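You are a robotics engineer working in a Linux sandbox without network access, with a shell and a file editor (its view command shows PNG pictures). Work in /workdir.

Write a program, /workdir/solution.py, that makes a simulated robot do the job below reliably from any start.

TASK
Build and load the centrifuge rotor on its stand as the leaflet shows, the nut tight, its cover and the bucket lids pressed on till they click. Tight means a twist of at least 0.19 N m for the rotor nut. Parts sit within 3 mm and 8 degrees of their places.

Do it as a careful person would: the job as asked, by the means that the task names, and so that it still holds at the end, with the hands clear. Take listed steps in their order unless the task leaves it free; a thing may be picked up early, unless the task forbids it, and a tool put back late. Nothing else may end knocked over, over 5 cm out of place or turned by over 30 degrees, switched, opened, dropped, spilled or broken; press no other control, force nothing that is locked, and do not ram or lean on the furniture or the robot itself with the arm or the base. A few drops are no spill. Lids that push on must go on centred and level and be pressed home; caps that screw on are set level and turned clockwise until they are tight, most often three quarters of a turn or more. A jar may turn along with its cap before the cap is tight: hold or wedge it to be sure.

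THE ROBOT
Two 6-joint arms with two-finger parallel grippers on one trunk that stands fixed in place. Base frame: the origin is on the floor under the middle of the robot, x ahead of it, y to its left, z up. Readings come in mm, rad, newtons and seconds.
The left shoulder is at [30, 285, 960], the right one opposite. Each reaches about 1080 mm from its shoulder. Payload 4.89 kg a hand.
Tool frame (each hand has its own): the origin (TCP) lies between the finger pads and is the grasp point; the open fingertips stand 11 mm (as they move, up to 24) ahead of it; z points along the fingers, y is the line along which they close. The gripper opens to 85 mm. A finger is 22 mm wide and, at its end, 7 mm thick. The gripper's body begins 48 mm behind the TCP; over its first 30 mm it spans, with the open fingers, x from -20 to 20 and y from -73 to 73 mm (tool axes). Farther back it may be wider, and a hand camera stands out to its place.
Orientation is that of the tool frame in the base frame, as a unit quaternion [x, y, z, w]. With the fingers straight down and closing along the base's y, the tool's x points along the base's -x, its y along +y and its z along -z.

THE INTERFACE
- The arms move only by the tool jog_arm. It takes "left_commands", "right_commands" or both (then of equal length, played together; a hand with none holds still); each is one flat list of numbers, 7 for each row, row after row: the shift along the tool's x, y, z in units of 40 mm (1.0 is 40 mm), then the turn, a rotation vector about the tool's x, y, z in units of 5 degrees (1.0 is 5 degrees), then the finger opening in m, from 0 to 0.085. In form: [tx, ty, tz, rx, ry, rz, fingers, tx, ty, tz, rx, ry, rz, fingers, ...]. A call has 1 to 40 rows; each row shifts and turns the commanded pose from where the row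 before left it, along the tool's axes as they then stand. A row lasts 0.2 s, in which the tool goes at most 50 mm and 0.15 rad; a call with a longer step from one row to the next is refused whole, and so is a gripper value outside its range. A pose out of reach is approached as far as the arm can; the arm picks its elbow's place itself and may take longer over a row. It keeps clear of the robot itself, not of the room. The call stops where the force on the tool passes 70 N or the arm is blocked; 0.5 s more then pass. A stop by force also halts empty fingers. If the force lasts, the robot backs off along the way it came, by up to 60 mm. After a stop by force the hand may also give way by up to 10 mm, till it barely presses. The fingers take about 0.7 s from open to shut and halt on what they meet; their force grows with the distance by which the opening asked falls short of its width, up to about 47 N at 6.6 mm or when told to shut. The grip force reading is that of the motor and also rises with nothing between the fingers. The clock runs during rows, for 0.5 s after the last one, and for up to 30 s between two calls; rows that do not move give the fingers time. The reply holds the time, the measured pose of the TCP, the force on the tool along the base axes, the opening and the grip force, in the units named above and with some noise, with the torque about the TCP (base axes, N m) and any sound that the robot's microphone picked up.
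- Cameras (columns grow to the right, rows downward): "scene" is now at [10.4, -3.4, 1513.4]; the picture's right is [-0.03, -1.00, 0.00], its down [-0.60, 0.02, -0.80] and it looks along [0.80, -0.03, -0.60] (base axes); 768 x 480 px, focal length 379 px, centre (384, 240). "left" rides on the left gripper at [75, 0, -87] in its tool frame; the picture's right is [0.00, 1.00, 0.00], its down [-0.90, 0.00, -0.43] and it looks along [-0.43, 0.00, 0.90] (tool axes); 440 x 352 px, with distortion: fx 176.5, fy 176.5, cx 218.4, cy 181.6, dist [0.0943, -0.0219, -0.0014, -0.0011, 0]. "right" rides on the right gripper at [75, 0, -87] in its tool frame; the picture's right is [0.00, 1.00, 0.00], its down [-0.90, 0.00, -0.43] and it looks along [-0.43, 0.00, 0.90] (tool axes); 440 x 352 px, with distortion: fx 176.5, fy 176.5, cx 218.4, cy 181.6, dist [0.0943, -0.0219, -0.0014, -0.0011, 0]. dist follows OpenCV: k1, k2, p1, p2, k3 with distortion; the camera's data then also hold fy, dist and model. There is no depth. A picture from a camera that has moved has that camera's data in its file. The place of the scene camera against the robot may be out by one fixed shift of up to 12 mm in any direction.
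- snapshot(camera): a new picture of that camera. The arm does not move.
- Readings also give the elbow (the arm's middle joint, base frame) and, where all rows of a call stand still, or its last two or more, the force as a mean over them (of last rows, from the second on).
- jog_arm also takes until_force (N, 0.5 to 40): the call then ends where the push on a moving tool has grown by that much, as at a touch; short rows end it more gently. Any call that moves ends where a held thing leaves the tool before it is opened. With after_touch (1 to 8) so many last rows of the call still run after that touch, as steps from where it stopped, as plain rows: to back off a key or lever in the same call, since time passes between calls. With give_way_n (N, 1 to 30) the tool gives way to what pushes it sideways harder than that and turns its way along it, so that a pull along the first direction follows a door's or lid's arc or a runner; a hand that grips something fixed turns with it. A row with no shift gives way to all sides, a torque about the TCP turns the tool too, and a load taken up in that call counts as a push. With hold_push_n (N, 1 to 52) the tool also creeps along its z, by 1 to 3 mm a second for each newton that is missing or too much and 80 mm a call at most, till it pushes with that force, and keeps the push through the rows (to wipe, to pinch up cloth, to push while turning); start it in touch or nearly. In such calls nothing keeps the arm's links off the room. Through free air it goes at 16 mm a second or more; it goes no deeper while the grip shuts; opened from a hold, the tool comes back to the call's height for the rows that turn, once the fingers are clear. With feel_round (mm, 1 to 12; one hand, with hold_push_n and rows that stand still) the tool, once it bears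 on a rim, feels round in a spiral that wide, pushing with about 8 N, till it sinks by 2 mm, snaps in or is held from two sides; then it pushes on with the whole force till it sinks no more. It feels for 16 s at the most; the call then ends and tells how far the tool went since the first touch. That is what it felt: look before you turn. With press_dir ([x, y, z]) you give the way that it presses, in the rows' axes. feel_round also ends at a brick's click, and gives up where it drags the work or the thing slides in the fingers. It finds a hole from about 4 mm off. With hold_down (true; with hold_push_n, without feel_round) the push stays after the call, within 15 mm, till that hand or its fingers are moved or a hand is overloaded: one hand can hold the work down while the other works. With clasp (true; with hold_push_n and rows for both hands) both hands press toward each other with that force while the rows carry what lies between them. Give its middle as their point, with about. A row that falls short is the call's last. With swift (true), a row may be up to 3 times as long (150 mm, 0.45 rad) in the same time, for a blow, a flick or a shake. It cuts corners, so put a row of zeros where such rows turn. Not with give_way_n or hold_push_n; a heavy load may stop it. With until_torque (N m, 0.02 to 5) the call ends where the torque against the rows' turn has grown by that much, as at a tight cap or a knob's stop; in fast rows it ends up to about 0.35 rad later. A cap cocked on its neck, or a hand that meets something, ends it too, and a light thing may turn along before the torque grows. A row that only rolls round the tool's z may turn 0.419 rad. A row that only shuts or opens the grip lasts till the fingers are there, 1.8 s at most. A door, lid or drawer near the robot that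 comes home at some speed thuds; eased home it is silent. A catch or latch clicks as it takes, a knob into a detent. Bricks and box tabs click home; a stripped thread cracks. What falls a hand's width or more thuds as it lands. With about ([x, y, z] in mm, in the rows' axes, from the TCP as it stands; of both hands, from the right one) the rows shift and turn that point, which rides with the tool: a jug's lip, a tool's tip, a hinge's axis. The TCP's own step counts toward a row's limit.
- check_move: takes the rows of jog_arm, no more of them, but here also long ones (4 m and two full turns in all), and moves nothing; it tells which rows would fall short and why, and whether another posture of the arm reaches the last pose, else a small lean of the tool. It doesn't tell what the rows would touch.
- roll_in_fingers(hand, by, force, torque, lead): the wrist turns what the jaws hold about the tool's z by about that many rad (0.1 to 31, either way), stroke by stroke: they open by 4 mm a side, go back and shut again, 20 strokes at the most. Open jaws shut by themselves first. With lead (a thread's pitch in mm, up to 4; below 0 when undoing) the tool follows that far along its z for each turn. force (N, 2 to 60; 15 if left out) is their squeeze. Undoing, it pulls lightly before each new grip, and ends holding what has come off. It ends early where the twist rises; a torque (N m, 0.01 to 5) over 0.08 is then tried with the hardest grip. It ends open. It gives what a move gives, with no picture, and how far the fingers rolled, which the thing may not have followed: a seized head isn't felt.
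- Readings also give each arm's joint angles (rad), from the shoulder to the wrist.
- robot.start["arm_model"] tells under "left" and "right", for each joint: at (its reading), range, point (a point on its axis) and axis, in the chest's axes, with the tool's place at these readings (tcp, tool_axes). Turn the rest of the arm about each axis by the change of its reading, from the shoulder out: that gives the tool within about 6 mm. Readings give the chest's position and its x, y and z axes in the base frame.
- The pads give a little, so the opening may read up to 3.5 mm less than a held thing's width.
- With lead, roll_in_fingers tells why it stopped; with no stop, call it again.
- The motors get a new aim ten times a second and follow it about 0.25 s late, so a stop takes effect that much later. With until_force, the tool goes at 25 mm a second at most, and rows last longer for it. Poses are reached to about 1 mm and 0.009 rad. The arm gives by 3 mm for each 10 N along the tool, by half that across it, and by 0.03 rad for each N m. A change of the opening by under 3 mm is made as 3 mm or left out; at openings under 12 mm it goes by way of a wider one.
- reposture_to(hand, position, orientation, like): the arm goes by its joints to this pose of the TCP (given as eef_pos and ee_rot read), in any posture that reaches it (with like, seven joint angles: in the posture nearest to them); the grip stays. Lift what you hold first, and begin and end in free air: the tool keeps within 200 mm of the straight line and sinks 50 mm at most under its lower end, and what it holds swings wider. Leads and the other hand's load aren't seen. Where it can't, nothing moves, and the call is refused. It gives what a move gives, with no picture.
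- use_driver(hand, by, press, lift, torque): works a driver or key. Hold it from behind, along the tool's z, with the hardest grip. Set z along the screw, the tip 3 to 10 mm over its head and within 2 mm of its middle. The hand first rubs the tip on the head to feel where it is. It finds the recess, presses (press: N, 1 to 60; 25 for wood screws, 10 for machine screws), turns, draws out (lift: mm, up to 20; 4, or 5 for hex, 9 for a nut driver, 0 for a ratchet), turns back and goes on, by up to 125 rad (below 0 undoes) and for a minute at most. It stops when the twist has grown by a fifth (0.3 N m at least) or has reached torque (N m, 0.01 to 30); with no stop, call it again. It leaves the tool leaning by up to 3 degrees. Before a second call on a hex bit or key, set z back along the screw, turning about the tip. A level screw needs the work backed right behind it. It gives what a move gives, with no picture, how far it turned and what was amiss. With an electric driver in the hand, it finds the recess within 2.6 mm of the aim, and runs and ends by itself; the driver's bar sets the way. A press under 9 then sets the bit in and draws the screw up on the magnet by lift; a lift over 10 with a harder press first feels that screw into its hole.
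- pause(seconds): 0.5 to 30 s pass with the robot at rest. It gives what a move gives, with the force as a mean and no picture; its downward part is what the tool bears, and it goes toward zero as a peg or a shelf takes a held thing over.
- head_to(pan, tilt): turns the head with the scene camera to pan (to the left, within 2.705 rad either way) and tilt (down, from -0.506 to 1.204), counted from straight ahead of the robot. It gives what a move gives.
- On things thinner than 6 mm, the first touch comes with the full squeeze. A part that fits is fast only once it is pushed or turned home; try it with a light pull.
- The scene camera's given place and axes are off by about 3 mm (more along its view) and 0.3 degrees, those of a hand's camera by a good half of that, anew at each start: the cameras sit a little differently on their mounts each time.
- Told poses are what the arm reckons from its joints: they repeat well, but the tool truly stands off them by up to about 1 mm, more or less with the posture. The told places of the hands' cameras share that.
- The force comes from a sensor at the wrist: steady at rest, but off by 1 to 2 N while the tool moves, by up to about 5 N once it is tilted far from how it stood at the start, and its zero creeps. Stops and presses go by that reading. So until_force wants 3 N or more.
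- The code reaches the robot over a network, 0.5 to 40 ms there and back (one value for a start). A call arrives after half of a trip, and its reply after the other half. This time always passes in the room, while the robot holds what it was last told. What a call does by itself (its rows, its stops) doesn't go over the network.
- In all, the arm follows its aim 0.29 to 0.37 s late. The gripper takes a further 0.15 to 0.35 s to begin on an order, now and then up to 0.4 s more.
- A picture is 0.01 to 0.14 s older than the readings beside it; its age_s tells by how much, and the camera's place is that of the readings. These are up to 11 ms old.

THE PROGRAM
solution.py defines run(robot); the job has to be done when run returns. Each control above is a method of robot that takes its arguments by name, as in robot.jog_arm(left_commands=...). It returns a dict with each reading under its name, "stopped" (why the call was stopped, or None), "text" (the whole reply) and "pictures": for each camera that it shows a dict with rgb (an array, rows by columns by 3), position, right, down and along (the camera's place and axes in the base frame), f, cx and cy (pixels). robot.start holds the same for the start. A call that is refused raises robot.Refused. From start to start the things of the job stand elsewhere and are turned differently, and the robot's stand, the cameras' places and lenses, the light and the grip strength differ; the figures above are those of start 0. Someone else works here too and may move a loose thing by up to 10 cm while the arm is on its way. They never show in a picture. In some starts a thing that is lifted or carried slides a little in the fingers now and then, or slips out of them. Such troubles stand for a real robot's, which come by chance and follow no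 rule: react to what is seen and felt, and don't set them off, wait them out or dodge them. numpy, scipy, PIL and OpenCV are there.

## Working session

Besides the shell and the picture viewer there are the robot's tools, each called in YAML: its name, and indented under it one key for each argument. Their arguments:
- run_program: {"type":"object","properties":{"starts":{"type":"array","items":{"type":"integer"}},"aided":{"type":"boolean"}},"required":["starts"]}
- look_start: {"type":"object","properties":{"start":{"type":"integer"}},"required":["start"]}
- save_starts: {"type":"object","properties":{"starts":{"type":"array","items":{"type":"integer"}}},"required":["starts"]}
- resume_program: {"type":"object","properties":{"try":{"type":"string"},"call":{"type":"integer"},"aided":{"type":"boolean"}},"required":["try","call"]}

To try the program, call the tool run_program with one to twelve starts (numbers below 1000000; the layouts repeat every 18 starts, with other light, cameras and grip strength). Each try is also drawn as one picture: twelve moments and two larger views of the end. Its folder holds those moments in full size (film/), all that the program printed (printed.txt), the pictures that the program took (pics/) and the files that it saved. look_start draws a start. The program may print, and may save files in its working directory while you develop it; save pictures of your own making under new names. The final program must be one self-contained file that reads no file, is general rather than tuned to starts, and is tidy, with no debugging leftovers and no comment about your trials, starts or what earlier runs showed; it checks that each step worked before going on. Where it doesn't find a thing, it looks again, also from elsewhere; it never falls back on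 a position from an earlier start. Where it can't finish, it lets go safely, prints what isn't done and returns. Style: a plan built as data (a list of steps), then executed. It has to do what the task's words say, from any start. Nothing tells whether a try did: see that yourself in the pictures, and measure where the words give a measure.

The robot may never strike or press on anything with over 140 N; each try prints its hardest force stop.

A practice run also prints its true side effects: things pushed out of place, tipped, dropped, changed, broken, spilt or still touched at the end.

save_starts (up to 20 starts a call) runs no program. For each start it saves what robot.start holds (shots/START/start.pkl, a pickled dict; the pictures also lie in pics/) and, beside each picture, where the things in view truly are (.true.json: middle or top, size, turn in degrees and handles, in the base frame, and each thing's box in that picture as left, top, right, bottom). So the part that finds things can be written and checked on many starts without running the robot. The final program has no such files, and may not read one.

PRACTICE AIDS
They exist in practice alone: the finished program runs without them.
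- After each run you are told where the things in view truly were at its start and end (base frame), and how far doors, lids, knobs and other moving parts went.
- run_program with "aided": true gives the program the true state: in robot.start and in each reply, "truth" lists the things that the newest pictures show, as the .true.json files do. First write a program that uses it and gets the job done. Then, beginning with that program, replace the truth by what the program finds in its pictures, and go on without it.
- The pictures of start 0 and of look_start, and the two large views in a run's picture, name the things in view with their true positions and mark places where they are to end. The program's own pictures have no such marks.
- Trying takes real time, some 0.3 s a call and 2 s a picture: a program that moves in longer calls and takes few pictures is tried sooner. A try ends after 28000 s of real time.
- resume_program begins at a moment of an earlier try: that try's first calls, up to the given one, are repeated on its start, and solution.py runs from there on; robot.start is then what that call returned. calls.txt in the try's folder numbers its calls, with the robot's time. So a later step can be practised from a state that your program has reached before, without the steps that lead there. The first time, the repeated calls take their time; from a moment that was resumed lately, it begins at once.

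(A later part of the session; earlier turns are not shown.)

```bash
cd /workdir && cat src/50_bench.py
```

```text
# ----------------------------------------------------------------- the bench

def spins(kind, at):
    """The turns about a part's axis at which it can be gripped."""
    if 45 < tilt_of(at) < 135:
        return [half + roll for half in (0, 180) for roll in (0, -10, 10, -18, 18)]
    return range(0, 360, 90 if kind.shape is ROTOR else 10)


def best(moves):
    return max(moves, key=lambda move: move.merit, default=None)


class Bench:
    """What is known about where the stand and the parts are, and how the hands can get at them."""

    def __init__(self, stand, hands):
        self.stand, self.hands = stand, hands
        self.things = []
        self.rack = np.zeros((0, 4))  # posts for the parts of the rack that have been emptied
        self.failures = []            # tool poses at which something went wrong
        self.given_up = []            # things that could not be got at, and may not be parts at all
        self.upset = set()            # the kinds of which a part may have fallen over

    def having(self, state, kind=None):
        return [thing for thing in self.things if thing.state == state and kind in (None, thing.kind)]

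    def missing(self, kind):
        return kind.count > sum(thing.kind is kind and thing.state != "unsure" for thing in self.things)

    def forget(self, *things):
        self.things = [thing for thing in self.things if thing not in things]

    def below(self, place):
        return np.array([place[0], place[1], self.stand[2, 3]])

    def fitted(self, name, near):
        return min(self.having("fitted", KINDS[name]), key=lambda t: norm(t.place - near[:3, 3]))

    def seat(self, kind, fork=None):
        """Where a part belongs: on the spindle, or in the fork that points this many quarter turns round."""
        if fork is None:
            return self.stand @ pose(UP * kind.seat)
        rotor = self.fitted("rotor", self.stand)
        yaw = yaw_of(self.stand) + 90 * fork
        yaw += wrap(yaw_of(rotor.pose) - yaw, 90)
        seat = upright(self.below(rotor.place), yaw) @ pose((FORK_RADIUS, 0, kind.seat))
        if kind.onto:
            seat[:2, 3] = self.fitted(kind.onto, seat).place[:2]
        return seat

    def built(self, but=None):
        """The shapes and poses of the stand and of what is on it."""
        return [(STAND, self.stand)] + [(t.kind.shape, t.pose) for t in self.having("fitted") if t is not but]

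    def posts(self, but=(), wider=0):
        """All obstacles but these things, with loose things taken as `wider` than they are."""
        rows = [posts_at(self.stand, STAND_POSTS + LEAFLET_POSTS), self.rack]
        rows += [thing.posts for thing in self.having("fitted") if thing not in but]
        rows += [thing.posts + [0, 0, 0, wider] for thing in self.having("loose") if thing not in but]
        return np.vstack(rows)

    def rise_for(self, hand, tool):
        """How far a hand at this pose has to rise, or may sink, to pass over all things with what it holds."""
        outline = gripper(round(hand.asked or hand.opening)).surface
        if hand.load:
            outline = np.vstack([outline, apply(hand.load.grip, hand.load.thing.kind.shape.surface)])
        posts = np.vstack([self.posts(wider=0 if hand.load else 30), [*self.stand[:3, 3], 2000]])
        return max(rise_over(apply(tool, outline), posts, CARRY_GAP), rise_over(hand.posture(tool)[1], posts, WRIST_RADIUS))

    # ---- reading pictures

    def sight(self, view, focus=None):
        """Fits the stand, the rotor and one more fitted thing to a view, and notes how they sit.

        Tells by how much the whole seems shifted in this view, and how well the last of them fitted.
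        """
        things = [t for t in self.having("fitted") if t.kind.shape is ROTOR and t is not focus] + [focus] * bool(focus)
        views = [view.behind(self.built()[1:])] + [view.behind(self.built(but=thing)) for thing in things]
        spread = [1.5, 1.5, 1]
        for thing in things:
            spread += [0.3, 0.3, 0.3, 2] if thing.kind.shape is ROTOR else [1.5, 1.5, 0.3, 1e-3]

        def poses(v):
            return [spun(shifted(t.pose, own[:3]), own[3]) for t, own in zip(things, v[3:].reshape(-1, 4))]

        def layout(v):
            shapes = [STAND] + [thing.kind.seated for thing in things]
            return [(part, view.pose, shape, shifted(at, v[:3]))
                    for part, shape, at in zip(views, shapes, [self.stand] + poses(v))]

        fit = fit_edges(layout, spread, (4, 3, 2, 1.5))
        for thing, at in zip(things, poses(fit.values)):
            if thing.kind.shape is ROTOR:
                at[:3, 3] = thing.place
            thing.pose = at
        return fit.values[:3], fit.support(slice(-1, None))

    def take_in(self, view, centre, half, expected=None):
        """Notes the loose parts that a view shows around a place on the bench, and returns them."""
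        wanted = {kind: kind.count - len(self.having("fitted", kind) + self.having("held", kind)) for kind in KINDS.values()}
        beside, upon = view.without(self.built()), view.behind(self.built())
        sightings = []
        for kind in filter(wanted.get, wanted):
            found = find_parts(beside, kind, centre, half) + (find_fallen(beside, kind, centre, half) if kind in self.upset else [])
            found = [sighting for sighting in found if self.in_the_open(kind.middle(sighting.pose))]
            if kind in self.upset and self.missing(kind) and norm(centre - self.stand[:3, 3]) < half:
                found += self.parts_on_stand(upon, kind)
            sightings += [((1 if is_standing(s.pose) else 0.9) * s.weight, kind, s) for s in found]
        if expected:
            sightings += [((1.5 if expected.studied else 1) * sighting.weight, expected.kind, sighting)
                          for sighting in find_near(upon, expected.kind, expected.pose)]
        covered, seen = np.zeros_like(view.free), []
        for _, kind, sighting in sorted(sightings, key=lambda entry: -entry[0]):
            mask = view.mask(kind.bare, sighting.pose)
            if wanted[kind] and (mask & covered).sum() <= 0.5 * mask.sum():
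                wanted[kind] -= 1
                covered |= mask
                seen.append(self.note(kind, sighting))
        return seen

    def parts_on_stand(self, view, kind):
        """Parts that have fallen against the stand's plate, onto it, or onto the rotor."""
        tone = kind.colour[0]
        alike = [t for t in self.having("fitted")[1:] if tone in ("dark", "blue", t.kind.colour[0])]
        view = view.without([(thing.kind.shape, thing.pose) for thing in alike])
        for level, nearest, farthest in STAND_LEVELS:
            area = (view, kind, self.stand[:3, 3] + UP * level, 170)
            leaning = find_leaning(*area) if kind.height > 40 else ()
            for sighting in (*find_parts(*area), *find_fallen(*area), *leaning):
                if nearest < np.abs(kind.middle(inverse(self.stand) @ sighting.pose)[:2]).max() < farthest:
                    yield sighting

    def in_the_open(self, place):
        """Whether a place is off the stand and short of the leaflet, whose drawings look like parts."""
        ahead, aside, _ = apply(inverse(self.stand), place)
        return ahead < (215 if abs(aside) < 350 else 260) and max(abs(ahead), abs(aside)) > 80

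    def note(self, kind, sighting):
        seen = Thing(kind, sighting.pose, "unsure")
        known = self.having("loose", kind) + self.having("unsure", kind)
        thing = min(known, key=lambda t: norm(t.middle - seen.middle), default=None)
        if thing is None or norm(thing.middle - seen.middle) > 28:
            thing = seen
            self.things.append(thing)
        if kind.period and thing.stands and seen.stands:
            seen.pose = spun(seen.pose, kind.period * round((yaw_of(thing.pose) - yaw_of(seen.pose)) / kind.period))
        if sighting.weight >= 0.85 * thing.weight:
            thing.studied &= norm(thing.middle - seen.middle) < 6 and norm(turn_between(thing.pose, seen.pose)) < 12
            thing.pose, thing.weight, thing.support = seen.pose, sighting.weight, sighting.support
        if sighting.sure and not any(t.kind is kind and norm(t.middle - seen.middle) < 28 for t in self.given_up):
            thing.state = "loose"
        return thing

    # ---- planning

    def merit(self, hand, tool, opening, lift, posts, flattest=64, most_awry=125):
        """How good a tool pose is, if the arm can reach it from above and touches nothing there."""
        slack, joints = hand.posture(tool)
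        awry = abs(wrap(heading_of(tool) - hand.bearing(tool[:3, 3])))
        across = (self.stand[1, 3] - tool[1, 3]) * hand.mirror[1]
        if min(slack, hand.slack(shifted(tool, UP * lift))) < 4 or lean_of(tool) > flattest or awry > most_awry or across > 260:
            return None
        if min(apply(tool, gripper(opening).corners)[:, 2].min(), joints[:, 2].min() - WRIST_RADIUS) < self.stand[2, 3] + 1:
            return None
        near = posts[np.linalg.norm(posts[:, :2] - tool[:2, 3], axis=1) - posts[:, 3] < 190]
        room = min(clearance(joints, posts) - WRIST_RADIUS, clearance(apply(tool, gripper(opening).surface), near))
        if room < 2:
            return None
        failed = sum(norm((tool - other)[:2, 3]) < 25 and norm(turn_between(tool, other)) < 20 for other in self.failures)
        return min(room, 12) + min(slack, 20) / 5 - lean_of(tool) / 8 - awry / 15 - 1.5 * hand.parked - 6 * failed

    def reaches(self, hand, thing, hold, at, lift):
        """The spins with which a hand can hold a thing at a pose, each with its merit."""
        posts = self.posts(but=[thing])
        merits = {spin: self.merit(hand, spun(at, spin) @ hold.tool, hold.opening, lift, posts)
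                  for spin in spins(thing.kind, at)}
        return {spin: merit for spin, merit in merits.items() if merit is not None}

    def moves(self, thing, holds, goals, entry=0.0, period=0, short=0):
        """The best way for each hand and hold to bring a thing to each of these goals."""
        for hand, hold in itertools.product(self.hands, holds):
            takings = self.reaches(hand, thing, hold, thing.pose, thing.kind.lift)
            for goal in goals if takings else ():
                settings = self.reaches(hand, thing, hold, shifted(goal, UP * short), entry + HOVER - short)
                pairs = [(a + b, first, second) for first, a in takings.items() for second, b in settings.items()
                         if not period or (second - first) % period == 0]
                if pairs:
                    merit, first, second = max(pairs)
                    merit += 10 * thing.support - norm(goal[:3, 3] - thing.place) / 100
                    yield Move(hand, thing, hold, first, goal, spun(goal, second) @ hold.tool, merit)

    def moves_to_seat(self, thing, seat):
        kind = thing.kind
        holds = top_holds(kind, kind.leans) if thing.stands or not kind.period else []
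        return self.moves(thing, holds, [seat], kind.entry, kind.period, max(kind.short, 0))

    def free_spots(self, thing):
        """A few clear places on the bench, none far from a thing."""
        places = apply(self.stand, grid((105, 35), (560, 35), (0, 1)) - [70, 0, 0])
        room = distances(places, self.posts(but=[thing]))[0].min(1)
        cost = np.linalg.norm(places - thing.middle, axis=1) - 5 * room.clip(0, 110)
        spots = []
        for place in places[np.argsort(cost)]:
            if len(spots) < 6 and all(norm(place - other) > 90 for other in spots):
                spots.append(place)
        return spots

    def move_aside(self, thing, seat=None, away_from=()):
        """A move to a free spot from which a thing gets on toward the seat."""
        kind, posts = thing.kind, self.posts(but=[thing])
        spots = [spot for spot in self.free_spots(thing) if all(norm(spot - other.middle) > 130 for other in away_from)]
        standing = [upright(spot) for spot in spots if not kind.raised]
        lying = [kind.resting(spot, tilt, yaw) for spot in spots for tilt in kind.tilts[:1] for yaw in range(0, 360, 45)]
        for goals in (standing, lying):
            goals = [goal for goal in goals if clearance(apply(goal, kind.shape.surface), posts) > 20]
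            for move in sorted(self.moves(thing, all_holds(kind), goals), key=lambda m: -m.merit)[:40]:
                if seat is None or self.gets_on(thing, move.goal, seat):
                    return move
        return None

    def gets_on(self, thing, at, seat):
        """Whether a thing, if it were at this pose, could be taken to the seat or be stood up."""
        was, thing.pose = thing.pose, at
        upright_there = [] if thing.stands or thing.kind.raised else [upright(self.below(thing.middle))]
        gets = any(self.moves_to_seat(thing, seat)) or any(self.moves(thing, all_holds(thing.kind), upright_there))
        thing.pose = was
        return gets

    def next_move(self, kind, seat):
        """The move that gets a part of this kind on toward the seat; a fallen one comes first."""
        things = self.having("loose", kind)
        for group in ([t for t in things if not t.stands], [t for t in things if t.stands]):
            move = best(move for thing in group for move in self.moves_to_seat(thing, seat))
            for thing in group:
                move = move or self.move_aside(thing, seat)
            if move:
                return move
        return None

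    def make_room(self, kind):
        """A move that takes a neighbour away from the parts of this kind."""
        things = self.having("loose", kind)
        apart = {other: min(norm(other.middle - thing.middle) for thing in things) for other in self.having("loose")
                 if things and other.kind is not kind and not other.racked}
        moves = (self.move_aside(other, away_from=things) for other in sorted(apart, key=apart.get) if apart[other] < 110)
        return next(filter(None, moves), None)

    def is_stuck(self, thing):
        """Whether a thing leans on the stand's plate, or has been tried in vain where it is."""
        return thing.mishaps >= 2 or clearance(thing.points, posts_at(self.stand, STAND_POSTS)) < -2

    def is_under_loose_rotor(self, thing):
        """Whether a thing lies by the spindle, with the rotor on it and not yet screwed down."""
        on_spindle = self.having("fitted", KINDS["rotor"]) and not self.having("fitted", KINDS["nut"])
        return bool(on_spindle) and norm((thing.middle - self.stand[:3, 3])[:2]) < 110

    def under_rotor(self, points, posts):
        """The clearance of points from these posts, and from the rotor, under which they may pass."""
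        roofs = [clearance(points[points[:, 2] > rotor.place[2] - 2], rotor.posts) for rotor in self.having("fitted", KINDS["rotor"])]
        return min([clearance(points, posts), *roofs])

    def ways_out(self, thing, posts):
        """The shifts that slide a thing well on toward a free spot, the best first."""
        spots, solid = np.array(self.free_spots(thing)), self.posts(but=[thing])
        tight = min(self.under_rotor(thing.points, posts), 2) - 1

        def cost(shift):
            place = (thing.middle + shift)[None]
            return np.linalg.norm((spots - place)[:, :2], axis=1).min() - 2 * min(distances(place, solid)[0].min(), 90)

        shifts = []
        for way in circle(1, 0, 16):
            free = itertools.takewhile(lambda by: self.under_rotor(thing.points + way * by, posts) >= tight, range(10, 131, 10))
            shifts += [way * by for by in free if by in (50, 80, 130)]
        return sorted((shift for shift in shifts if cost(shift) < cost(0) - 30), key=cost)

    def shove_merit(self, shove, solid, hollow):
        path, worst = shove.path, math.inf
        inner = (tool for a, b in zip(path, path[1:]) for tool in between(a, b, 30, 90))
        for tool in itertools.chain(path[1:3], inner):
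            merit = self.merit(shove.hand, tool, 0, 0, hollow, 75, 165)
            if merit is None or self.under_rotor(apply(tool, gripper(0).surface), hollow[:0]) < 2:
                return None
            worst = min(worst, merit)
        return None if None in [self.merit(shove.hand, path[k], 0, 0, solid, 75, 165) for k in (0, 3)] else worst

    def shove_for(self, thing):
        """A way to slide a thing further into the open."""
        solid, hollow = self.posts(but=[thing]), self.posts(but=[thing, *self.having("fitted", KINDS["rotor"])])
        for shift in [] if thing.racked else self.ways_out(thing, hollow):
            shoves = [Shove(hand, start, shift, presses) for start, presses in shove_starts(thing, shift) for hand in self.hands]
            merits = {shove: self.shove_merit(shove, solid, hollow) for shove in shoves}
            shoves = [shove for shove in shoves if merits[shove] is not None]
            if shoves:
                return max(shoves, key=merits.get)
        return None

    def viewpoints(self, thing, headings, leans):
        """Merit, hand and tool pose for each clear, close look at a thing."""
        posts = self.posts(but=[thing])
        target = thing.middle + UP * 15 * thing.stands
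        for hand, heading, lean, distance in itertools.product(self.hands, headings, leans, (165, 200, 240)):
            tool = viewpoint(target, distance, heading, lean)
            merit = self.merit(hand, tool, OPEN, 0, self.posts(wider=10))
            ray = np.linspace(target, apply(tool, CAMERA_IN_TOOL), 30)
            if merit is not None:
                yield merit + min(clearance(ray, posts), 15) - distance / 15, hand, tool
```

```bash
cd /workdir && cat src/60_job.py
```

```text
# ------------------------------------------------------------------- the job

WORK_AREA = np.array([800.0, 0.0, 900.0])
HEAD_VIEWS = ((0, 0.6), (0.3, 0.75), (-0.3, 0.75), (0, 0.4))
STAND_VIEWS = {"left": ((-25, 15), (-65, 25), (10, 30)), "right": ((30, 20), (65, 28), (0, 32))}
# Where a hand looks from: the tool's place beside the stand, its heading and its lean.
SURVEY = {"left": (((-50, 250, 230), 0, 5), ((-120, 30, 200), 0, 0)),
          "right": (((40, -300, 260), 5, 15), ((-80, -280, 260), 0, 0))}
SEARCH = {"left": (((-170, 300, 200), 0, 0), ((-120, 560, 230), 10, 0), ((70, 480, 230), 0, 20),
                   ((80, 130, 230), -40, 22), ((-10, 170, 220), -80, 15)),
          "right": (((-190, -130, 200), 0, 0), ((-190, -400, 200), 0, 0), ((-120, -660, 230), -10, 0),
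                    ((60, -560, 230), 0, 20), ((70, -110, 230), 40, 25), ((-20, -90, 220), 80, 18))}
# What is tried when a part does not go in: a shift along the heading, one across it, and a turn.
NUDGES = ((0, 0, 0), (0, 0, 4), (0, 0, -4), (1.5, 0, 0), (-1.5, 0, 0), (0, 1.5, 0), (0, -1.5, 0), (3, 0, 0), (-3, 0, 0))
# How far a part in the fingers is expected to be shifted along, and turned about, the tool's axes.
FIRM, ASKEW = (1.5, 0.3, 0.4, 0.2, 0.7, 0.2), (3, 0.5, 3, 1, 6, 1)
ATTEMPTS = 16


class Job:
    def __init__(self, robot):
        self.robot = robot
        self.clicks = []
        self.hands = [Hand(robot, side, self.clicks) for side in ("left", "right")]
        self.bench = None
        self.move = None           # the one that is under way
        self.lost_at = None        # where a part went missing that has not been looked for yet
        self.doubtful = None       # a move that may have left the present step's part on its seat

    # ---- getting about

    def travel(self, hand, goal):
        """Takes the other hand out of the way, and this one to the goal."""
        for other in self.hands:
            if other is not hand and not other.parked:
                self.go(other, other.home)
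        self.go(hand, goal)

    def go(self, hand, goal):
        """Up, across over all that is in the way, and down to the goal. A part is carried no higher than need be."""
        step, ramp = (22, 20) if hand.load else (34, 0)
        line = [hand.pose] + between(hand.pose, goal, step, 6)
        needs = np.array([tool[2, 3] + (self.bench.rise_for(hand, tool) if self.bench else 0) for tool in line])
        needs[[0, -1]] = np.maximum(needs[[0, -1]], [hand.place[2], goal[2, 3]])
        heights = [(needs - ramp * np.abs(np.arange(len(line)) - k)).max() for k in range(len(line))]
        line = [shifted(tool, UP * (height - tool[2, 3])) for tool, height in zip(line, heights)]
        path = between(hand.pose, line[0], step, 6) + line + line[-1:] + between(line[-1], goal, step, 6)
        path = [hand.within_reach(tool) for tool in path]
        steps = [tool for a, b in zip([hand.pose] + path, path) for tool in between(a, b, 45, 8)]
        if not hand.jog(steps):
            raise Trouble(f"the {hand.side} arm was stopped on its way: {hand.stopped}")
        if norm(path[-1][:3, 3] - hand.place) > 8 or norm(turn_between(path[-1], hand.pose)) > 4:
            raise Trouble(f"the {hand.side} arm did not get where it was sent")

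    # ---- looking round

    def park(self):
        for hand in sorted(self.hands, key=lambda h: h.parked):
            self.go(hand, hand.home)

    def overviews(self):
        """Views of the whole bench, from one place after another."""
        for pan, tilt in HEAD_VIEWS:
            self.robot.head_to(pan=pan, tilt=tilt)
            yield View(self.robot.snapshot(camera="scene")["pictures"]["scene"])
        for hand in self.hands:
            yield hand.look()

    def get_ready(self):
        """Finds the stand, measures it and the hands' cameras against each other, and surveys the parts."""
        self.park()
        stand = next(filter(None, (find_stand(view, WORK_AREA, 400) for view in self.overviews())), None)
        if stand is None:
            raise Trouble("the stand is not found")
        self.bench = Bench(stand.pose, self.hands)
        stands = []
        for hand in reversed(self.hands):
            stand = self.measure_stand(hand)
            stands.append([*stand[:3, 3], yaw_of(stand)])
            self.bench.stand = upright(np.mean(stands, 0)[:3], np.mean(stands, 0)[3])
            for station in SURVEY[hand.side]:
                self.look_from(hand, *station)

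    def measure_stand(self, hand):
        views = []
        for distance in (220, 260, 190):
            for heading, lean in STAND_VIEWS[hand.side]:
                self.travel(hand, viewpoint(self.bench.stand[:3, 3] + UP * 50, distance, heading, lean, 5))
                views.append(hand.look())
            mount, stand, support = calibrate(views, hand.mount, self.bench.stand)
            if support >= 0.45:
                hand.mount = mount
                return stand
        raise Trouble(f"the {hand.side} hand's camera does not make out the stand")

    def look_from(self, hand, offset, heading, lean):
        hand.asked = OPEN
        self.travel(hand, tool_pose(self.bench.stand[:3, 3] + offset, heading, lean))
        self.bench.take_in(hand.look(), self.bench.below(hand.place), 330)

    def search(self, kind):
        """Looks for a missing part from further and further places, and then closely at whatever might be it."""
        bench = self.bench
        bench.upset.add(kind)
        bench.forget(*bench.having("unsure", kind))
        near = (0, 0, 0) if self.lost_at is None else self.lost_at - bench.stand[:3, 3]
        self.lost_at = None
        stations = [(hand, station) for hand in self.hands for station in SURVEY[hand.side] + SEARCH[hand.side]]
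        for hand, station in sorted(stations, key=lambda pair: norm(np.subtract(pair[1][0], near)[:2]) + 150 * pair[0].parked):
            if bench.missing(kind):
                self.look_from(hand, *station)
        for thing in sorted(bench.having("unsure", kind), key=lambda t: -t.weight)[:5]:
            if bench.missing(kind):
                with suppress(Trouble):
                    self.study(thing)
        if not bench.having("loose", kind) and bench.having("unsure", kind):
            max(bench.having("unsure", kind), key=lambda t: (t.studied, t.weight)).state = "loose"

    def find_again(self, hand, thing):
        view = hand.look()
        thing.weight = 0
        if thing not in self.bench.take_in(view, self.bench.below(thing.middle), 130, thing):
            self.bench.forget(thing)
            raise Trouble(f"the {thing.kind.name} is not where it was")
        return view

    def study(self, thing):
        """Looks at a thing from the side: a bucket with one of its pins facing the camera, a lying part across its axis."""
        for _ in range(3):
            before = thing.pose
            yaw = math.degrees(math.atan2(*before[1::-1, 0 if thing.stands else 2]))
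            headings = [yaw + side + off for side in (-90, 90) for off in (-12, 0, 12)]
            choices = [*self.bench.viewpoints(thing, headings, (20, 28, 36) if thing.stands else (0, 12, 24))]
            choices = choices or [*self.bench.viewpoints(thing, range(-90, 91, 30), (0, 15, 30, 45))]
            if not choices:
                break
            _, hand, tool = max(choices, key=lambda choice: choice[0])
            hand.asked = OPEN
            self.travel(hand, tool)
            view = self.find_again(hand, thing)
            if thing.stands and thing.kind.shape is BUCKET:
                thing.pose = turn_to_pins(view, thing.pose, range(-90, 90, 3))
            if norm(turn_between(before, thing.pose)) < 12:
                break
        thing.studied = True

    # ---- taking a part

    def fetch(self, kind, seat):
        """Takes a part of this kind in hand, ready to be set on the seat."""
        bench = self.bench
        for _ in range(12):
            if self.lost_at is not None or not bench.having("loose", kind):
                self.search(kind)
            move = bench.next_move(kind, seat)
            things = [move.thing] if move else bench.having("loose", kind)
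            vague = [thing for thing in things if thing.vague]
            if vague:
                self.study(vague[0])
                continue
            if (not move or bench.is_stuck(move.thing)) and any(map(self.shove, things)):
                continue
            move = self.move = move or bench.make_room(kind)
            if move is None:
                break
            self.take(move)
            if move.goal is seat:
                return move
            self.put_down(move.hand, move.goal, move.setting)
        for thing in filter(bench.is_under_loose_rotor, bench.having("loose", kind)):
            self.uncover(thing)
            raise Trouble("the rotor had to come off again for it")
        bench.given_up += bench.having("loose", kind)
        bench.forget(*bench.having("loose", kind))
        raise Trouble("none is found that the fingers can get at")

    def uncover(self, stray):
        """Sets aside what is on the spindle, and then the thing that has fallen under it."""
        for thing in [*reversed(self.bench.having("fitted")), stray]:
            thing.state = "loose"
            move = self.move = self.bench.move_aside(thing)
            if move:
                self.take(move)
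                self.put_down(move.hand, move.goal, move.setting)
            elif thing is not stray or not self.shove(stray):
                raise Trouble(f"the {thing.kind.name} cannot be set aside")

    def shove(self, thing):
        """Slides a thing into the open, where it has to be found anew. Tells whether there was a way."""
        shove = self.bench.shove_for(thing)
        if shove is None:
            return False
        hand, (outside, start, end, away) = shove.hand, shove.path
        hand.asked = 0
        self.travel(hand, outside)
        self.bench.forget(thing)
        self.lost_at = end[:3, 3]
        free = hand.move(start, step=4, until_force=4)
        if free and not shove.presses:
            hand.move(end, step=4, until_force=10)
        elif shove.presses and norm(hand.place - start[:3, 3]) < 15:
            if free:
                hand.move(shifted(start, UP * -10), step=1.5, still=0, until_force=3)
            hand.push_down(3, between(hand.pose, shifted(hand.pose, shove.shift), 2, 90), rows=0)
        hand.move(hand.pose @ inverse(end) @ away, step=10)
        return True

    def take(self, move):
        hand, thing, hold, kind = move.hand, move.thing, move.hold, move.thing.kind
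        planned, was_vague = move.taking, thing.vague
        hand.asked = hold.opening
        above = headroom(planned, hold, thing.points)
        self.travel(hand, shifted(planned, above))
        self.find_again(hand, thing)
        goal = move.taking
        if thing.vague and not was_vague or norm(turn_between(planned, goal)) > 20:
            raise Trouble(f"the {kind.name} is not as it was")
        if self.bench.merit(hand, goal, hold.opening, kind.lift, self.bench.posts(but=[thing]) - [0, 0, 0, 1]) is None:
            raise Trouble(f"there is no room for the fingers beside the {kind.name}")
        hand.move(shifted(goal, above), step=10)
        if not hand.move(goal, step=5, until_force=8):
            hand.move(shifted(goal, above), step=10)
            raise Trouble(f"the fingers met something beside the {kind.name}")
        hand.trim(goal)
        if not hand.close_on(hold):
            hand.move(shifted(goal, above), step=10)
            raise Trouble(f"the fingers missed the {kind.name}")
        if thing.racked:
            self.bench.rack = np.vstack([self.bench.rack, posts_at(thing.pose, RACK_POSTS)])
        move.taken = move.grip = inverse(hand.pose) @ thing.pose
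        move.grip[1, 3] -= kind.middle(move.grip)[1]
        hand.load, thing.state = move, "held"
        hand.move(shifted(hand.pose, UP * 8), step=3, still=0)
        hand.rise(CARRY_GAP, step=8)
        self.check_grip(hand, hand.look())
        move.taken = move.grip

    def check_grip(self, hand, view):
        """Measures how the part sits in the fingers, and whether it has slid down in them."""
        move, kind = hand.load, hand.load.thing.kind
        shape = kind.shape if move.thing.stands else kind.bare
        if not hand.holds:
            raise Trouble("it has slipped out of the fingers")
        at = view.tool @ move.taken
        held = fit_held(view, kind, shape, move.taken, FIRM, (4, 2, 1.5))
        sunk, _ = best_shift(view, shape, at, grid((0, 1), (0, 1), (6, 0.5)) - UP * 5)
        guesses = [(sunk, FIRM, 0)] if sunk[2] < -2.5 else []
        if held.support < 0.55:
            guesses += [(best_shift(view, shape, at, grid((8, 1), (0, 1), (8, 1)) @ view.tool[:3, :3].T)[0], ASKEW, 0.1)]
        for shift, spread, margin in guesses:
            slid = fit_held(view, kind, shape, inverse(view.tool) @ shifted(at, shift), spread, (4, 3, 2, 1.5))
            if slid.support > held.support + margin:
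                held, move.taken = slid, slid.pose
        if held.support < 0.35:
            raise Trouble("it sits askew in the fingers")
        move.grip = held.pose
        return held

    # ---- setting it down

    def over(self, hand, seat, height, tool=None, period=0):
        """The pose, about as turned as `tool`, that holds the part this far over a seat."""
        grip = hand.load.grip
        spin = yaw_of(inverse(seat) @ (hand.pose if tool is None else tool) @ grip)
        return spun(shifted(seat, UP * height), spin - wrap(spin, period) if period else spin) @ inverse(grip)

    def height_over(self, hand, seat):
        return apply(hand.pose, hand.load.grip[:3, 3])[2] - seat[2, 3]

    def put_down(self, hand, place, tool):
        """Sets the part in hand down loose."""
        thing = hand.load.thing
        self.travel(hand, self.over(hand, place, CARRY_GAP, tool))
        hand.move(self.over(hand, place, -4, tool), step=4, until_force=5)
        self.let_go(hand.load)
        thing.pose, thing.state, thing.weight, thing.studied = place, "loose", 0, False

    def let_go(self, move):
        hand = move.hand
        hand.load = None
        hand.set_fingers(move.hold.opening)
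        hand.rise(move.headroom[2])

    def line_up(self, hand, step):
        """Brings the part over its seat, by pictures that show them both. Returns the seat as they show it."""
        kind = step.kind
        for _ in range(3):
            view = hand.look()
            self.check_grip(hand, view)
            receiver = kind.onto and self.bench.fitted(kind.onto, self.bench.seat(kind, step.fork))
            shift, _ = self.bench.sight(view.without([(kind.shape, view.tool @ hand.load.grip)]), receiver)
            seat = shifted(self.bench.seat(kind, step.fork), shift)
            goal = self.over(hand, seat, kind.entry + HOVER, period=kind.period)
            if norm((goal[:3, 3] - hand.place) * [1, 1, 0.5]) < 4:
                break
            hand.trim(goal)
        goal = self.over(hand, seat, kind.entry + 5, period=kind.period)
        hand.move(goal, step=5)
        hand.trim(goal)
        return seat

    def lower(self, hand, seat):
        """Lowers the part onto its seat, giving way sideways and trying round about. Tells whether it went."""
        kind, free = hand.load.thing.kind, hand.force
        axes = upright((0, 0, 0), heading_of(hand.pose))
        for forward, sideways, turn in NUDGES:
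            if turn and not kind.period:
                continue
            aim = spun(shifted(seat, apply(axes, (forward, sideways, 0))), turn)
            for _ in range(4):
                hand.move(*(self.over(hand, aim, height, period=kind.period)
                            for height in (self.height_over(hand, aim) - 0.1, kind.short)),
                          step=2.2, still=0, until_force=4 if kind.shape is NUT else 6)
                hand.jog([], still=2)
                height, push = self.height_over(hand, seat), (hand.force - free) * [1, 1, 0]
                if height < kind.enough:
                    return True
                if norm(push) < 1.5:
                    break
                aim = shifted(aim, push / norm(push) * min(1.2, 0.3 * norm(push)))
            hand.rise(5, step=3)
        return False

    def bring(self, step):
        """Fetches the step's part and holds it on its seat."""
        kind = step.kind
        move = self.doubtful = self.fetch(kind, self.bench.seat(kind, step.fork))
        hand = move.hand
        for _ in range(2):
            self.travel(hand, self.over(hand, move.goal, kind.entry + HOVER, move.setting, kind.period))
            move.goal = self.line_up(hand, step)
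            if self.lower(hand, move.goal):
                return move
        raise Trouble("it does not go onto its seat")

    def find_seated(self, move, step):
        """If a part is on the step's seat already, shuts the fingers on it as this move would have."""
        hand, hold = move.hand, move.hold
        hand.asked = hold.opening
        self.travel(hand, shifted(move.setting, move.headroom))
        thing = self.see_seated(hand, step)
        if thing:
            self.bench.forget(thing)
            goal = upright(thing.place, yaw_of(move.setting @ inverse(hold.tool)))
            hand.move(shifted(goal @ hold.tool, UP * max(step.kind.short, 0)), step=4, until_force=6)
            if hand.close_on(hold, leeway=5.5):
                return replace(move, thing=thing, goal=goal, grip=inverse(hold.tool))
        self.doubtful = None
        return None

    def see_seated(self, hand, step):
        """The step's part, noted as fitted, if a look shows it on its seat."""
        seat = self.bench.seat(step.kind, step.fork)
        thing = Thing(step.kind, seat, "fitted")
        self.bench.things.append(thing)
        _, support = self.bench.sight(hand.look(), thing)
        if support >= 0.45 and norm(thing.place - seat[:3, 3]) <= 5:
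            return thing
        self.bench.forget(thing)
        return None

    # ---- the ways of making a part fast

    def screw_on(self, move):
        hand = move.hand
        hand.load = None
        for _ in range(8):
            hand.call("roll_in_fingers", hand=hand.side, by=31, force=20, torque=0.3, lead=PITCH)
            down = apply(hand.pose, move.grip[:3, 3])[2] - move.goal[2, 3] < 4
            tight = down and "twist" in (hand.stopped or "")
            if tight:
                break
            if hand.stopped and not down:
                hand.call("roll_in_fingers", hand=hand.side, by=-3, force=30, lead=-PITCH)
        self.let_go(move)
        if not tight:
            raise Trouble("it does not get tight")

    def press_on(self, move):
        hand = move.hand
        self.let_go(move)
        hand.set_fingers(0)
        edge = apply(hand.pose, (min(9.5, 3 * lean_of(hand.pose)), 0, fingertip(0)))
        touching = shifted(hand.pose, apply(move.goal, UP * move.thing.kind.height) - edge)
        hand.move(shifted(touching, UP * 8), step=5)
        hand.trim(shifted(touching, UP * 8))
        hand.move(shifted(touching, UP * -3), step=1.2, still=0, until_force=4)
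        for force in (15, 30, 45, 52):
            if force < 50 or self.clicks[-1:] != ["snap"]:
                hand.push_down(force)
        hand.push_down(2)
        hand.move(shifted(touching, UP * 20), step=5)
        if self.clicks[-1:] != ["snap"]:
            raise Trouble("it has not clicked")

    def close_bucket(self, move):
        """The rotor has some play on its drive, so the lid is first used to turn it square to the stand."""
        rotor = self.bench.fitted("rotor", self.bench.stand)
        off = wrap(yaw_of(self.bench.stand) - yaw_of(rotor.pose), 90)
        if abs(off) > 1.5:
            turn = upright(rotor.place, off) @ pose(-rotor.place)
            move.hand.move(turn @ move.hand.pose, step=1, until_force=8)
            move.goal = turn @ move.goal
            for thing in self.bench.having("fitted"):
                thing.pose = turn @ thing.pose
        self.press_on(move)

    # ---- the steps

    def left_of(self, plan):
        """The steps whose parts are not fitted."""
        return plan[len(self.bench.having("fitted")):] if self.bench else plan

    def carry_out(self, plan):
        troubles = Counter()
        while self.left_of(plan):
            step = self.left_of(plan)[0]
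            try:
                self.recover()
                self.fit(step)
            except (Trouble, self.robot.Refused) as trouble:
                print(f"{step}: {trouble}")
                self.bench.upset.add(step.kind)
                troubles[step] += 1
            if troubles[step] >= ATTEMPTS:
                raise Trouble(f"the {step.part} could not be fitted")

    def fit(self, step):
        move = (self.doubtful and self.find_seated(self.doubtful, step)) or self.bring(step)
        try:
            step.means(self, move)
        finally:
            self.bench.forget(move.thing)
        if not self.see_seated(move.hand, step):
            self.lost_at = move.goal[:3, 3]
            raise Trouble("it is not seen on its seat")
        self.move = self.doubtful = None
        self.clicks.clear()

    def recover(self):
        """Empties the hand after a trouble, and notes what not to try in the same way again."""
        move, self.move = self.move, None
        if move is None:
            return
        hand = move.hand
        if hand.load:
            hand.call("pause", seconds=1)
        if hand.load and not hand.holds:
            hand.load, self.lost_at = None, hand.place
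            self.bench.forget(move.thing)
            return
        move.thing.mishaps += 1
        self.bench.failures.append(hand.pose if hand.load else move.taking)
        if hand.load:
            self.move = move
            self.put_down(hand, move.thing.pose, move.taking)
            self.move = None

    def finish(self):
        """Sets down what is still in hand and takes both hands clear."""
        for action in (self.recover, self.recover, self.park):
            with suppress(Trouble, self.robot.Refused):
                action()


@dataclass(frozen=True)
class Step:
    part: str
    means: callable
    fork: int = None

    @property
    def kind(self):
        return KINDS[self.part]

    def __str__(self):
        return self.part if self.fork is None else f"{self.part} for fork {self.fork}"


FORKS = (0, 1, 3, 2)  # the far ones first
PLAN = [Step("rotor", Job.let_go), Step("washer", Job.let_go), Step("nut", Job.screw_on), Step("cover", Job.press_on),
        *(Step("bucket", Job.let_go, fork) for fork in FORKS),
        *(Step("sleeve", Job.let_go, fork) for fork in FORKS),
        *(Step("tube", Job.let_go, fork) for fork in FORKS),
        *(Step("lid", Job.close_bucket, fork) for fork in FORKS)]


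def run(robot):
    job = Job(robot)
    try:
        job.get_ready()
        job.carry_out(PLAN)
    except (Trouble, robot.Refused) as trouble:
        print(f"Stopped: {trouble}.")
    finally:
        job.finish()
        left = job.left_of(PLAN)
        print("Not done: " + ", ".join(map(str, left)) if left else "The rotor is built and loaded.")
```

```bash
cd /workdir && cat dev/lab.py dev/after.sh dev/build.py tmp/views.py; ls dev runs | head -100
```

```text
import glob,pickle,sys
exec(''.join(open(f).read() for f in sorted(glob.glob('/workdir/src/*.py'))),globals())
np.set_printoptions(suppress=True,precision=2,linewidth=170)
def tile(ims,cols,out):
    h=max(i.shape[0] for i in ims);w=max(i.shape[1] for i in ims)
    ims=[cv2.copyMakeBorder(i,0,h-i.shape[0],0,w-i.shape[1],0) for i in ims]
    while len(ims)%cols: ims.append(ims[0]*0)
    cv2.imwrite(out,np.vstack([np.hstack(ims[i:i+cols]) for i in range(0,len(ims),cols)])[:,:,::-1])
def loadv(f):
    r=pickle.load(open(f,'rb')); v=View(list(r['pictures'].values())[0]); v.r=r
    if 'p' in r:
        v.tool=pose(r['p']); v.tool[:3,:3]=r['R']; v.opening=r['opening']
        if 'gripper' in globals(): v.free=1-v.mask(gripper(round(v.opening)),v.tool,3)
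    return v
def show(v,items,size=440,half=None,centre=None,label='',flip=True,gain=190):
    pts=[edge_points(v,s,a) for s,a in items]
    allp=np.vstack([p[1] for p in pts]) if pts else np.zeros((0,2))
    if centre is None: centre=(allp.min(0)+allp.max(0))/2 if len(allp) else v.centre
    if half is None: half=np.ptp(allp,axis=0).max()/2+8 if len(allp) else 200
    sc=size/2/half*(-1 if flip else 1)
    M=np.array([[sc,0,size/2-centre[0]*sc],[0,sc,size/2-centre[1]*sc]])
    src=v.rgb*gain; src=src+(1-v.free[...,None])*np.array([30,0,30])
    im=cv2.warpAffine(src.clip(0,255).astype(np.uint8),M,(size,size),flags=cv2.INTER_CUBIC)
    for P,px,n,t in pts:
        if not len(px): continue
        o,s=find_edges(v,px,n,t,1.5)
        for q,oo,ss in zip(px,o,s):
            cv2.circle(im,tuple(np.rint((M[:,:2]@q+M[:,2])*4).astype(int)),4,(0,255,0) if abs(oo)<.9 and ss>.015 else (255,0,0),-1,shift=2)
    cv2.putText(im,label,(4,14),0,0.45,(255,255,0),1)
    return im
def dimfit(make,d0,views,place,spread,spans=(2,1.5,1.5,1.5),start=None,dspread=2.0,verbose=True):
    """coordinate-free dims fit: make(dims)->Shape; place(x)->[(view,cam,at)]"""
    d=np.array(d0,float); x=np.zeros(len(spread)) if start is None else np.array(start,float); spread=np.array(spread,float)
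    for span in spans:
        S=make(d); Sd=[make(d+0.1*e) for e in np.eye(len(d))]
        rows=[];ms=[];ws=[]
        L=place(x); Lx=[place(x+0.01*e) for e in np.eye(len(x))]
        for i,(v,cam,at) in enumerate(L):
            v.pose=cam; P,px,n,t=edge_points(v,S,at,1.0)
            if not len(P): continue
            o,s=find_edges(v,px,n,t,span)
            J=[((v.pixels(apply(inverse(l[i][1])@l[i][2],P))-px)*n).sum(-1)/.01 for l in Lx]
            for S2 in Sd:
                P2,px2,n2,t2=edge_points(v,S2,at,0.5)
                dd=np.linalg.norm(P[:,None]-P2[None],axis=-1); k=dd.argmin(1)
                J.append(np.where(dd.min(1)<1.5,((px2[k]-px)*(n+n2[k])/2).sum(-1),0).clip(-.4,.4)/.1)
            rows.append(np.stack(J,-1));ms.append(-o);ws.append(np.clip((s-.008)/.04,0,1))
        J=np.vstack(rows);m=np.concatenate(ms);w0=np.concatenate(ws); ch=np.zeros(J.shape[1])
        pr=np.r_[spread,np.full(len(d),dspread)]
        for _ in range(6):
            w=w0/(1+((m+J@ch)/.6)**2)**2/.25
            ch=-np.linalg.solve(J.T@(J*w[:,None])+np.diag(pr**-2),J.T@(w*m)+np.r_[x,d-d0]/pr**2)
        x=x+ch[:len(x)];d=d+ch[len(x):]; r=m+J@ch; g=(abs(r)<.9)&(w0>.2)
    if verbose: print('dims',d,'x',x,'sup %.2f rms %.2f'%(g.mean(),np.sqrt((r[g]**2).mean())))
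    return d,x
def fingercal(views,rot=(0,0,0)):
    keep=[v.free for v in views]
    for v in views: v.free=np.zeros_like(v.free); v.free[200:252]=1
    f=fit_edges(lambda x:[(v,v.told@pose(x,rot),FINGERTIPS,v.tool) for v in views],[3,3,3],(6,4,3,2,1.5))
    for v,k in zip(views,keep): v.free=k
    return pose(f.values,rot),f
def loaddata(d):
    data,truth=pickle.load(open(d+'/data.pkl','rb')); V={}
    for k,r in data.items():
        v=View(list(r['pictures'].values())[0]); v.raw=list(r['pictures'].values())[0]['rgb']; v.name=k
        if 'p' in r:
            v.tool=pose(r['p']); v.tool[:3,:3]=r['R']; v.opening=r['opening']; v.free=1-v.mask(gripper(round(v.opening)),v.tool,3)
        V[k]=v
    return V,truth
NAMES={'rotor':'centrifuge rotor','washer':'clamp washer','nut':'rotor nut','cover':'nut cover','bucket':'rotor bucket','sleeve':'tube sleeve','tube':'crude oil tube','lid':'bucket lid'}
def remount(V,names):
    v=V[names[0]]; m0=inverse(v.tool)@v.told
    import copy
    w=copy.copy(v); w.free=np.zeros_like(v.free); w.free[200:252]=1; w.pose=m0
    sh,_=best_shift(w,FINGERTIPS,np.eye(4),grid((6,.75),(6,.75),(6,1.5)))
    m0=shifted(m0,-sh)
    f=fit_edges(lambda x:[(w,shifted(m0,x),FINGERTIPS,np.eye(4))],[3,3,3],(3,2,1.5))
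    for k in names: V[k].pose=V[k].tool@shifted(m0,f.values)
    return f
def lv(f):
    """a view saved by the harness"""
    r=pickle.load(open(f,'rb')); v=View(r['picture']); v.raw=r['picture']['rgb']; v.tool=r['tool']; v.pose=r['tool']@r['mount']; v.r=r; v.name=f.split('/')[-1][:-4]
    v=v.without([(gripper(round(r['opening'])),v.tool)])
    v.bench=Bench(shifted(r['stand'],UP*(0.8 if f.split('runs/')[-1][:3]<'023' else 0)),[]); v.bench.things=[Thing(KINDS[n],p,s) for n,p,s in r['things']]
    return v
#!/bin/bash
# after.sh RUN STEP DROPCALL : resume just after a forced drop
cd /workdir
G=$(awk -F'[][ ]' -v c=$3 '$2<=c' runs/$1/log.txt | grep " choose " | tail -1 | sed -E 's/.* at \[ *([-0-9.]+) +([-0-9.]+).*/(\1,\2)/')
(cat tmp/exp_after.py; echo "GONE = $G") > tmp/exp.py; tail -1 tmp/exp.py
python3 dev/build.py 20 $1 $2 exp
"""build.py final | build.py LAST [run_dir step]"""
import sys,glob,base64,pickle
src=''.join(open(f).read() for f in sorted(glob.glob('/workdir/src/*.py')))
if sys.argv[1]!='final':
    res=''
    if len(sys.argv)>3:
        raw=open(glob.glob('/workdir/runs/%s*/state%02d.pkl'%(sys.argv[2],int(sys.argv[3])))[0],'rb').read(); res=base64.b64encode(raw).decode()
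        print('resume at call',pickle.loads(raw)['call'])
    src+='\nLAST=%s\nRESUME=%r\nHOOKS=%r\n'%(sys.argv[1],res,open('/workdir/dev/hooks.py').read()+(open('/workdir/tmp/exp.py').read() if 'exp' in sys.argv else ''))+open('/workdir/dev/debug.py').read()
compile(src,'solution.py','exec')
open('/workdir/solution.py','w').write(src)
"""views.py scale RUN:call:x,y,z ... : views cropped round a place (relative to the stand)"""
import sys; sys.path.insert(0,'/workdir/dev')
from lab import *
sc=float(sys.argv[1]); ims=[]
for a in sys.argv[2:]:
    run,c,at=a.split(':'); at=np.array(eval(at),float)+[820,50,900]
    v=lv(glob.glob('/workdir/runs/%s/v%04d.pkl'%(run,int(c)))[0])
    p=v.project(at); M=np.array([[-sc,0,150+sc*p[0]],[0,-sc,150+sc*p[1]]],float)
    im=cv2.warpAffine(v.raw,M,(300,300),flags=cv2.INTER_CUBIC); cv2.putText(im,'%s %s'%(run[4:],c),(4,14),0,0.45,(255,255,0),1); ims.append(im)
tile(ims,4,'/workdir/tmp/a.png')
dev:
after.sh
base.py
build.py
collect.py
crop.py
debug.py
drops.py
ends.py
hooks.py
lab.py
lg.sh
mont.py
res.py
seg.sh
slips.py
sub.py
tri.py
v.py
vt.py

runs:
002_start1
003_start0
004_start0
005_start0
006_start13
006_start2
006_start7
007_start0
008_start0
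009_start0
010_start0
011_start0
012_start0
013_start0
014_start0
015_start0
016_start1
016_start2
016_start3
016_start4
016_start5
016_start6
017_start3
018_start3
019_start6
020_start5
021_start5
022_start5
023_start3
023_start4
024_start10
024_start11
024_start2
024_start3
024_start8
024_start9
025_start3
026_start12
026_start14
026_start2
026_start3
026_start6
026_start8
027_start0
027_start10
027_start11
027_start12
027_start13
027_start4
027_start5
027_start9
028_start6
029_start14
029_start15
029_start16
029_start17
029_start2
029_start3
029_start8
029_start9
030_start18
030_start19
030_start20
030_start21
030_start22
030_start23
030_start24
030_start25
031_start20
032_start26
032_start27
032_start28
032_start29
032_start30
032_start31
032_start32
032_start33
032_start34
```

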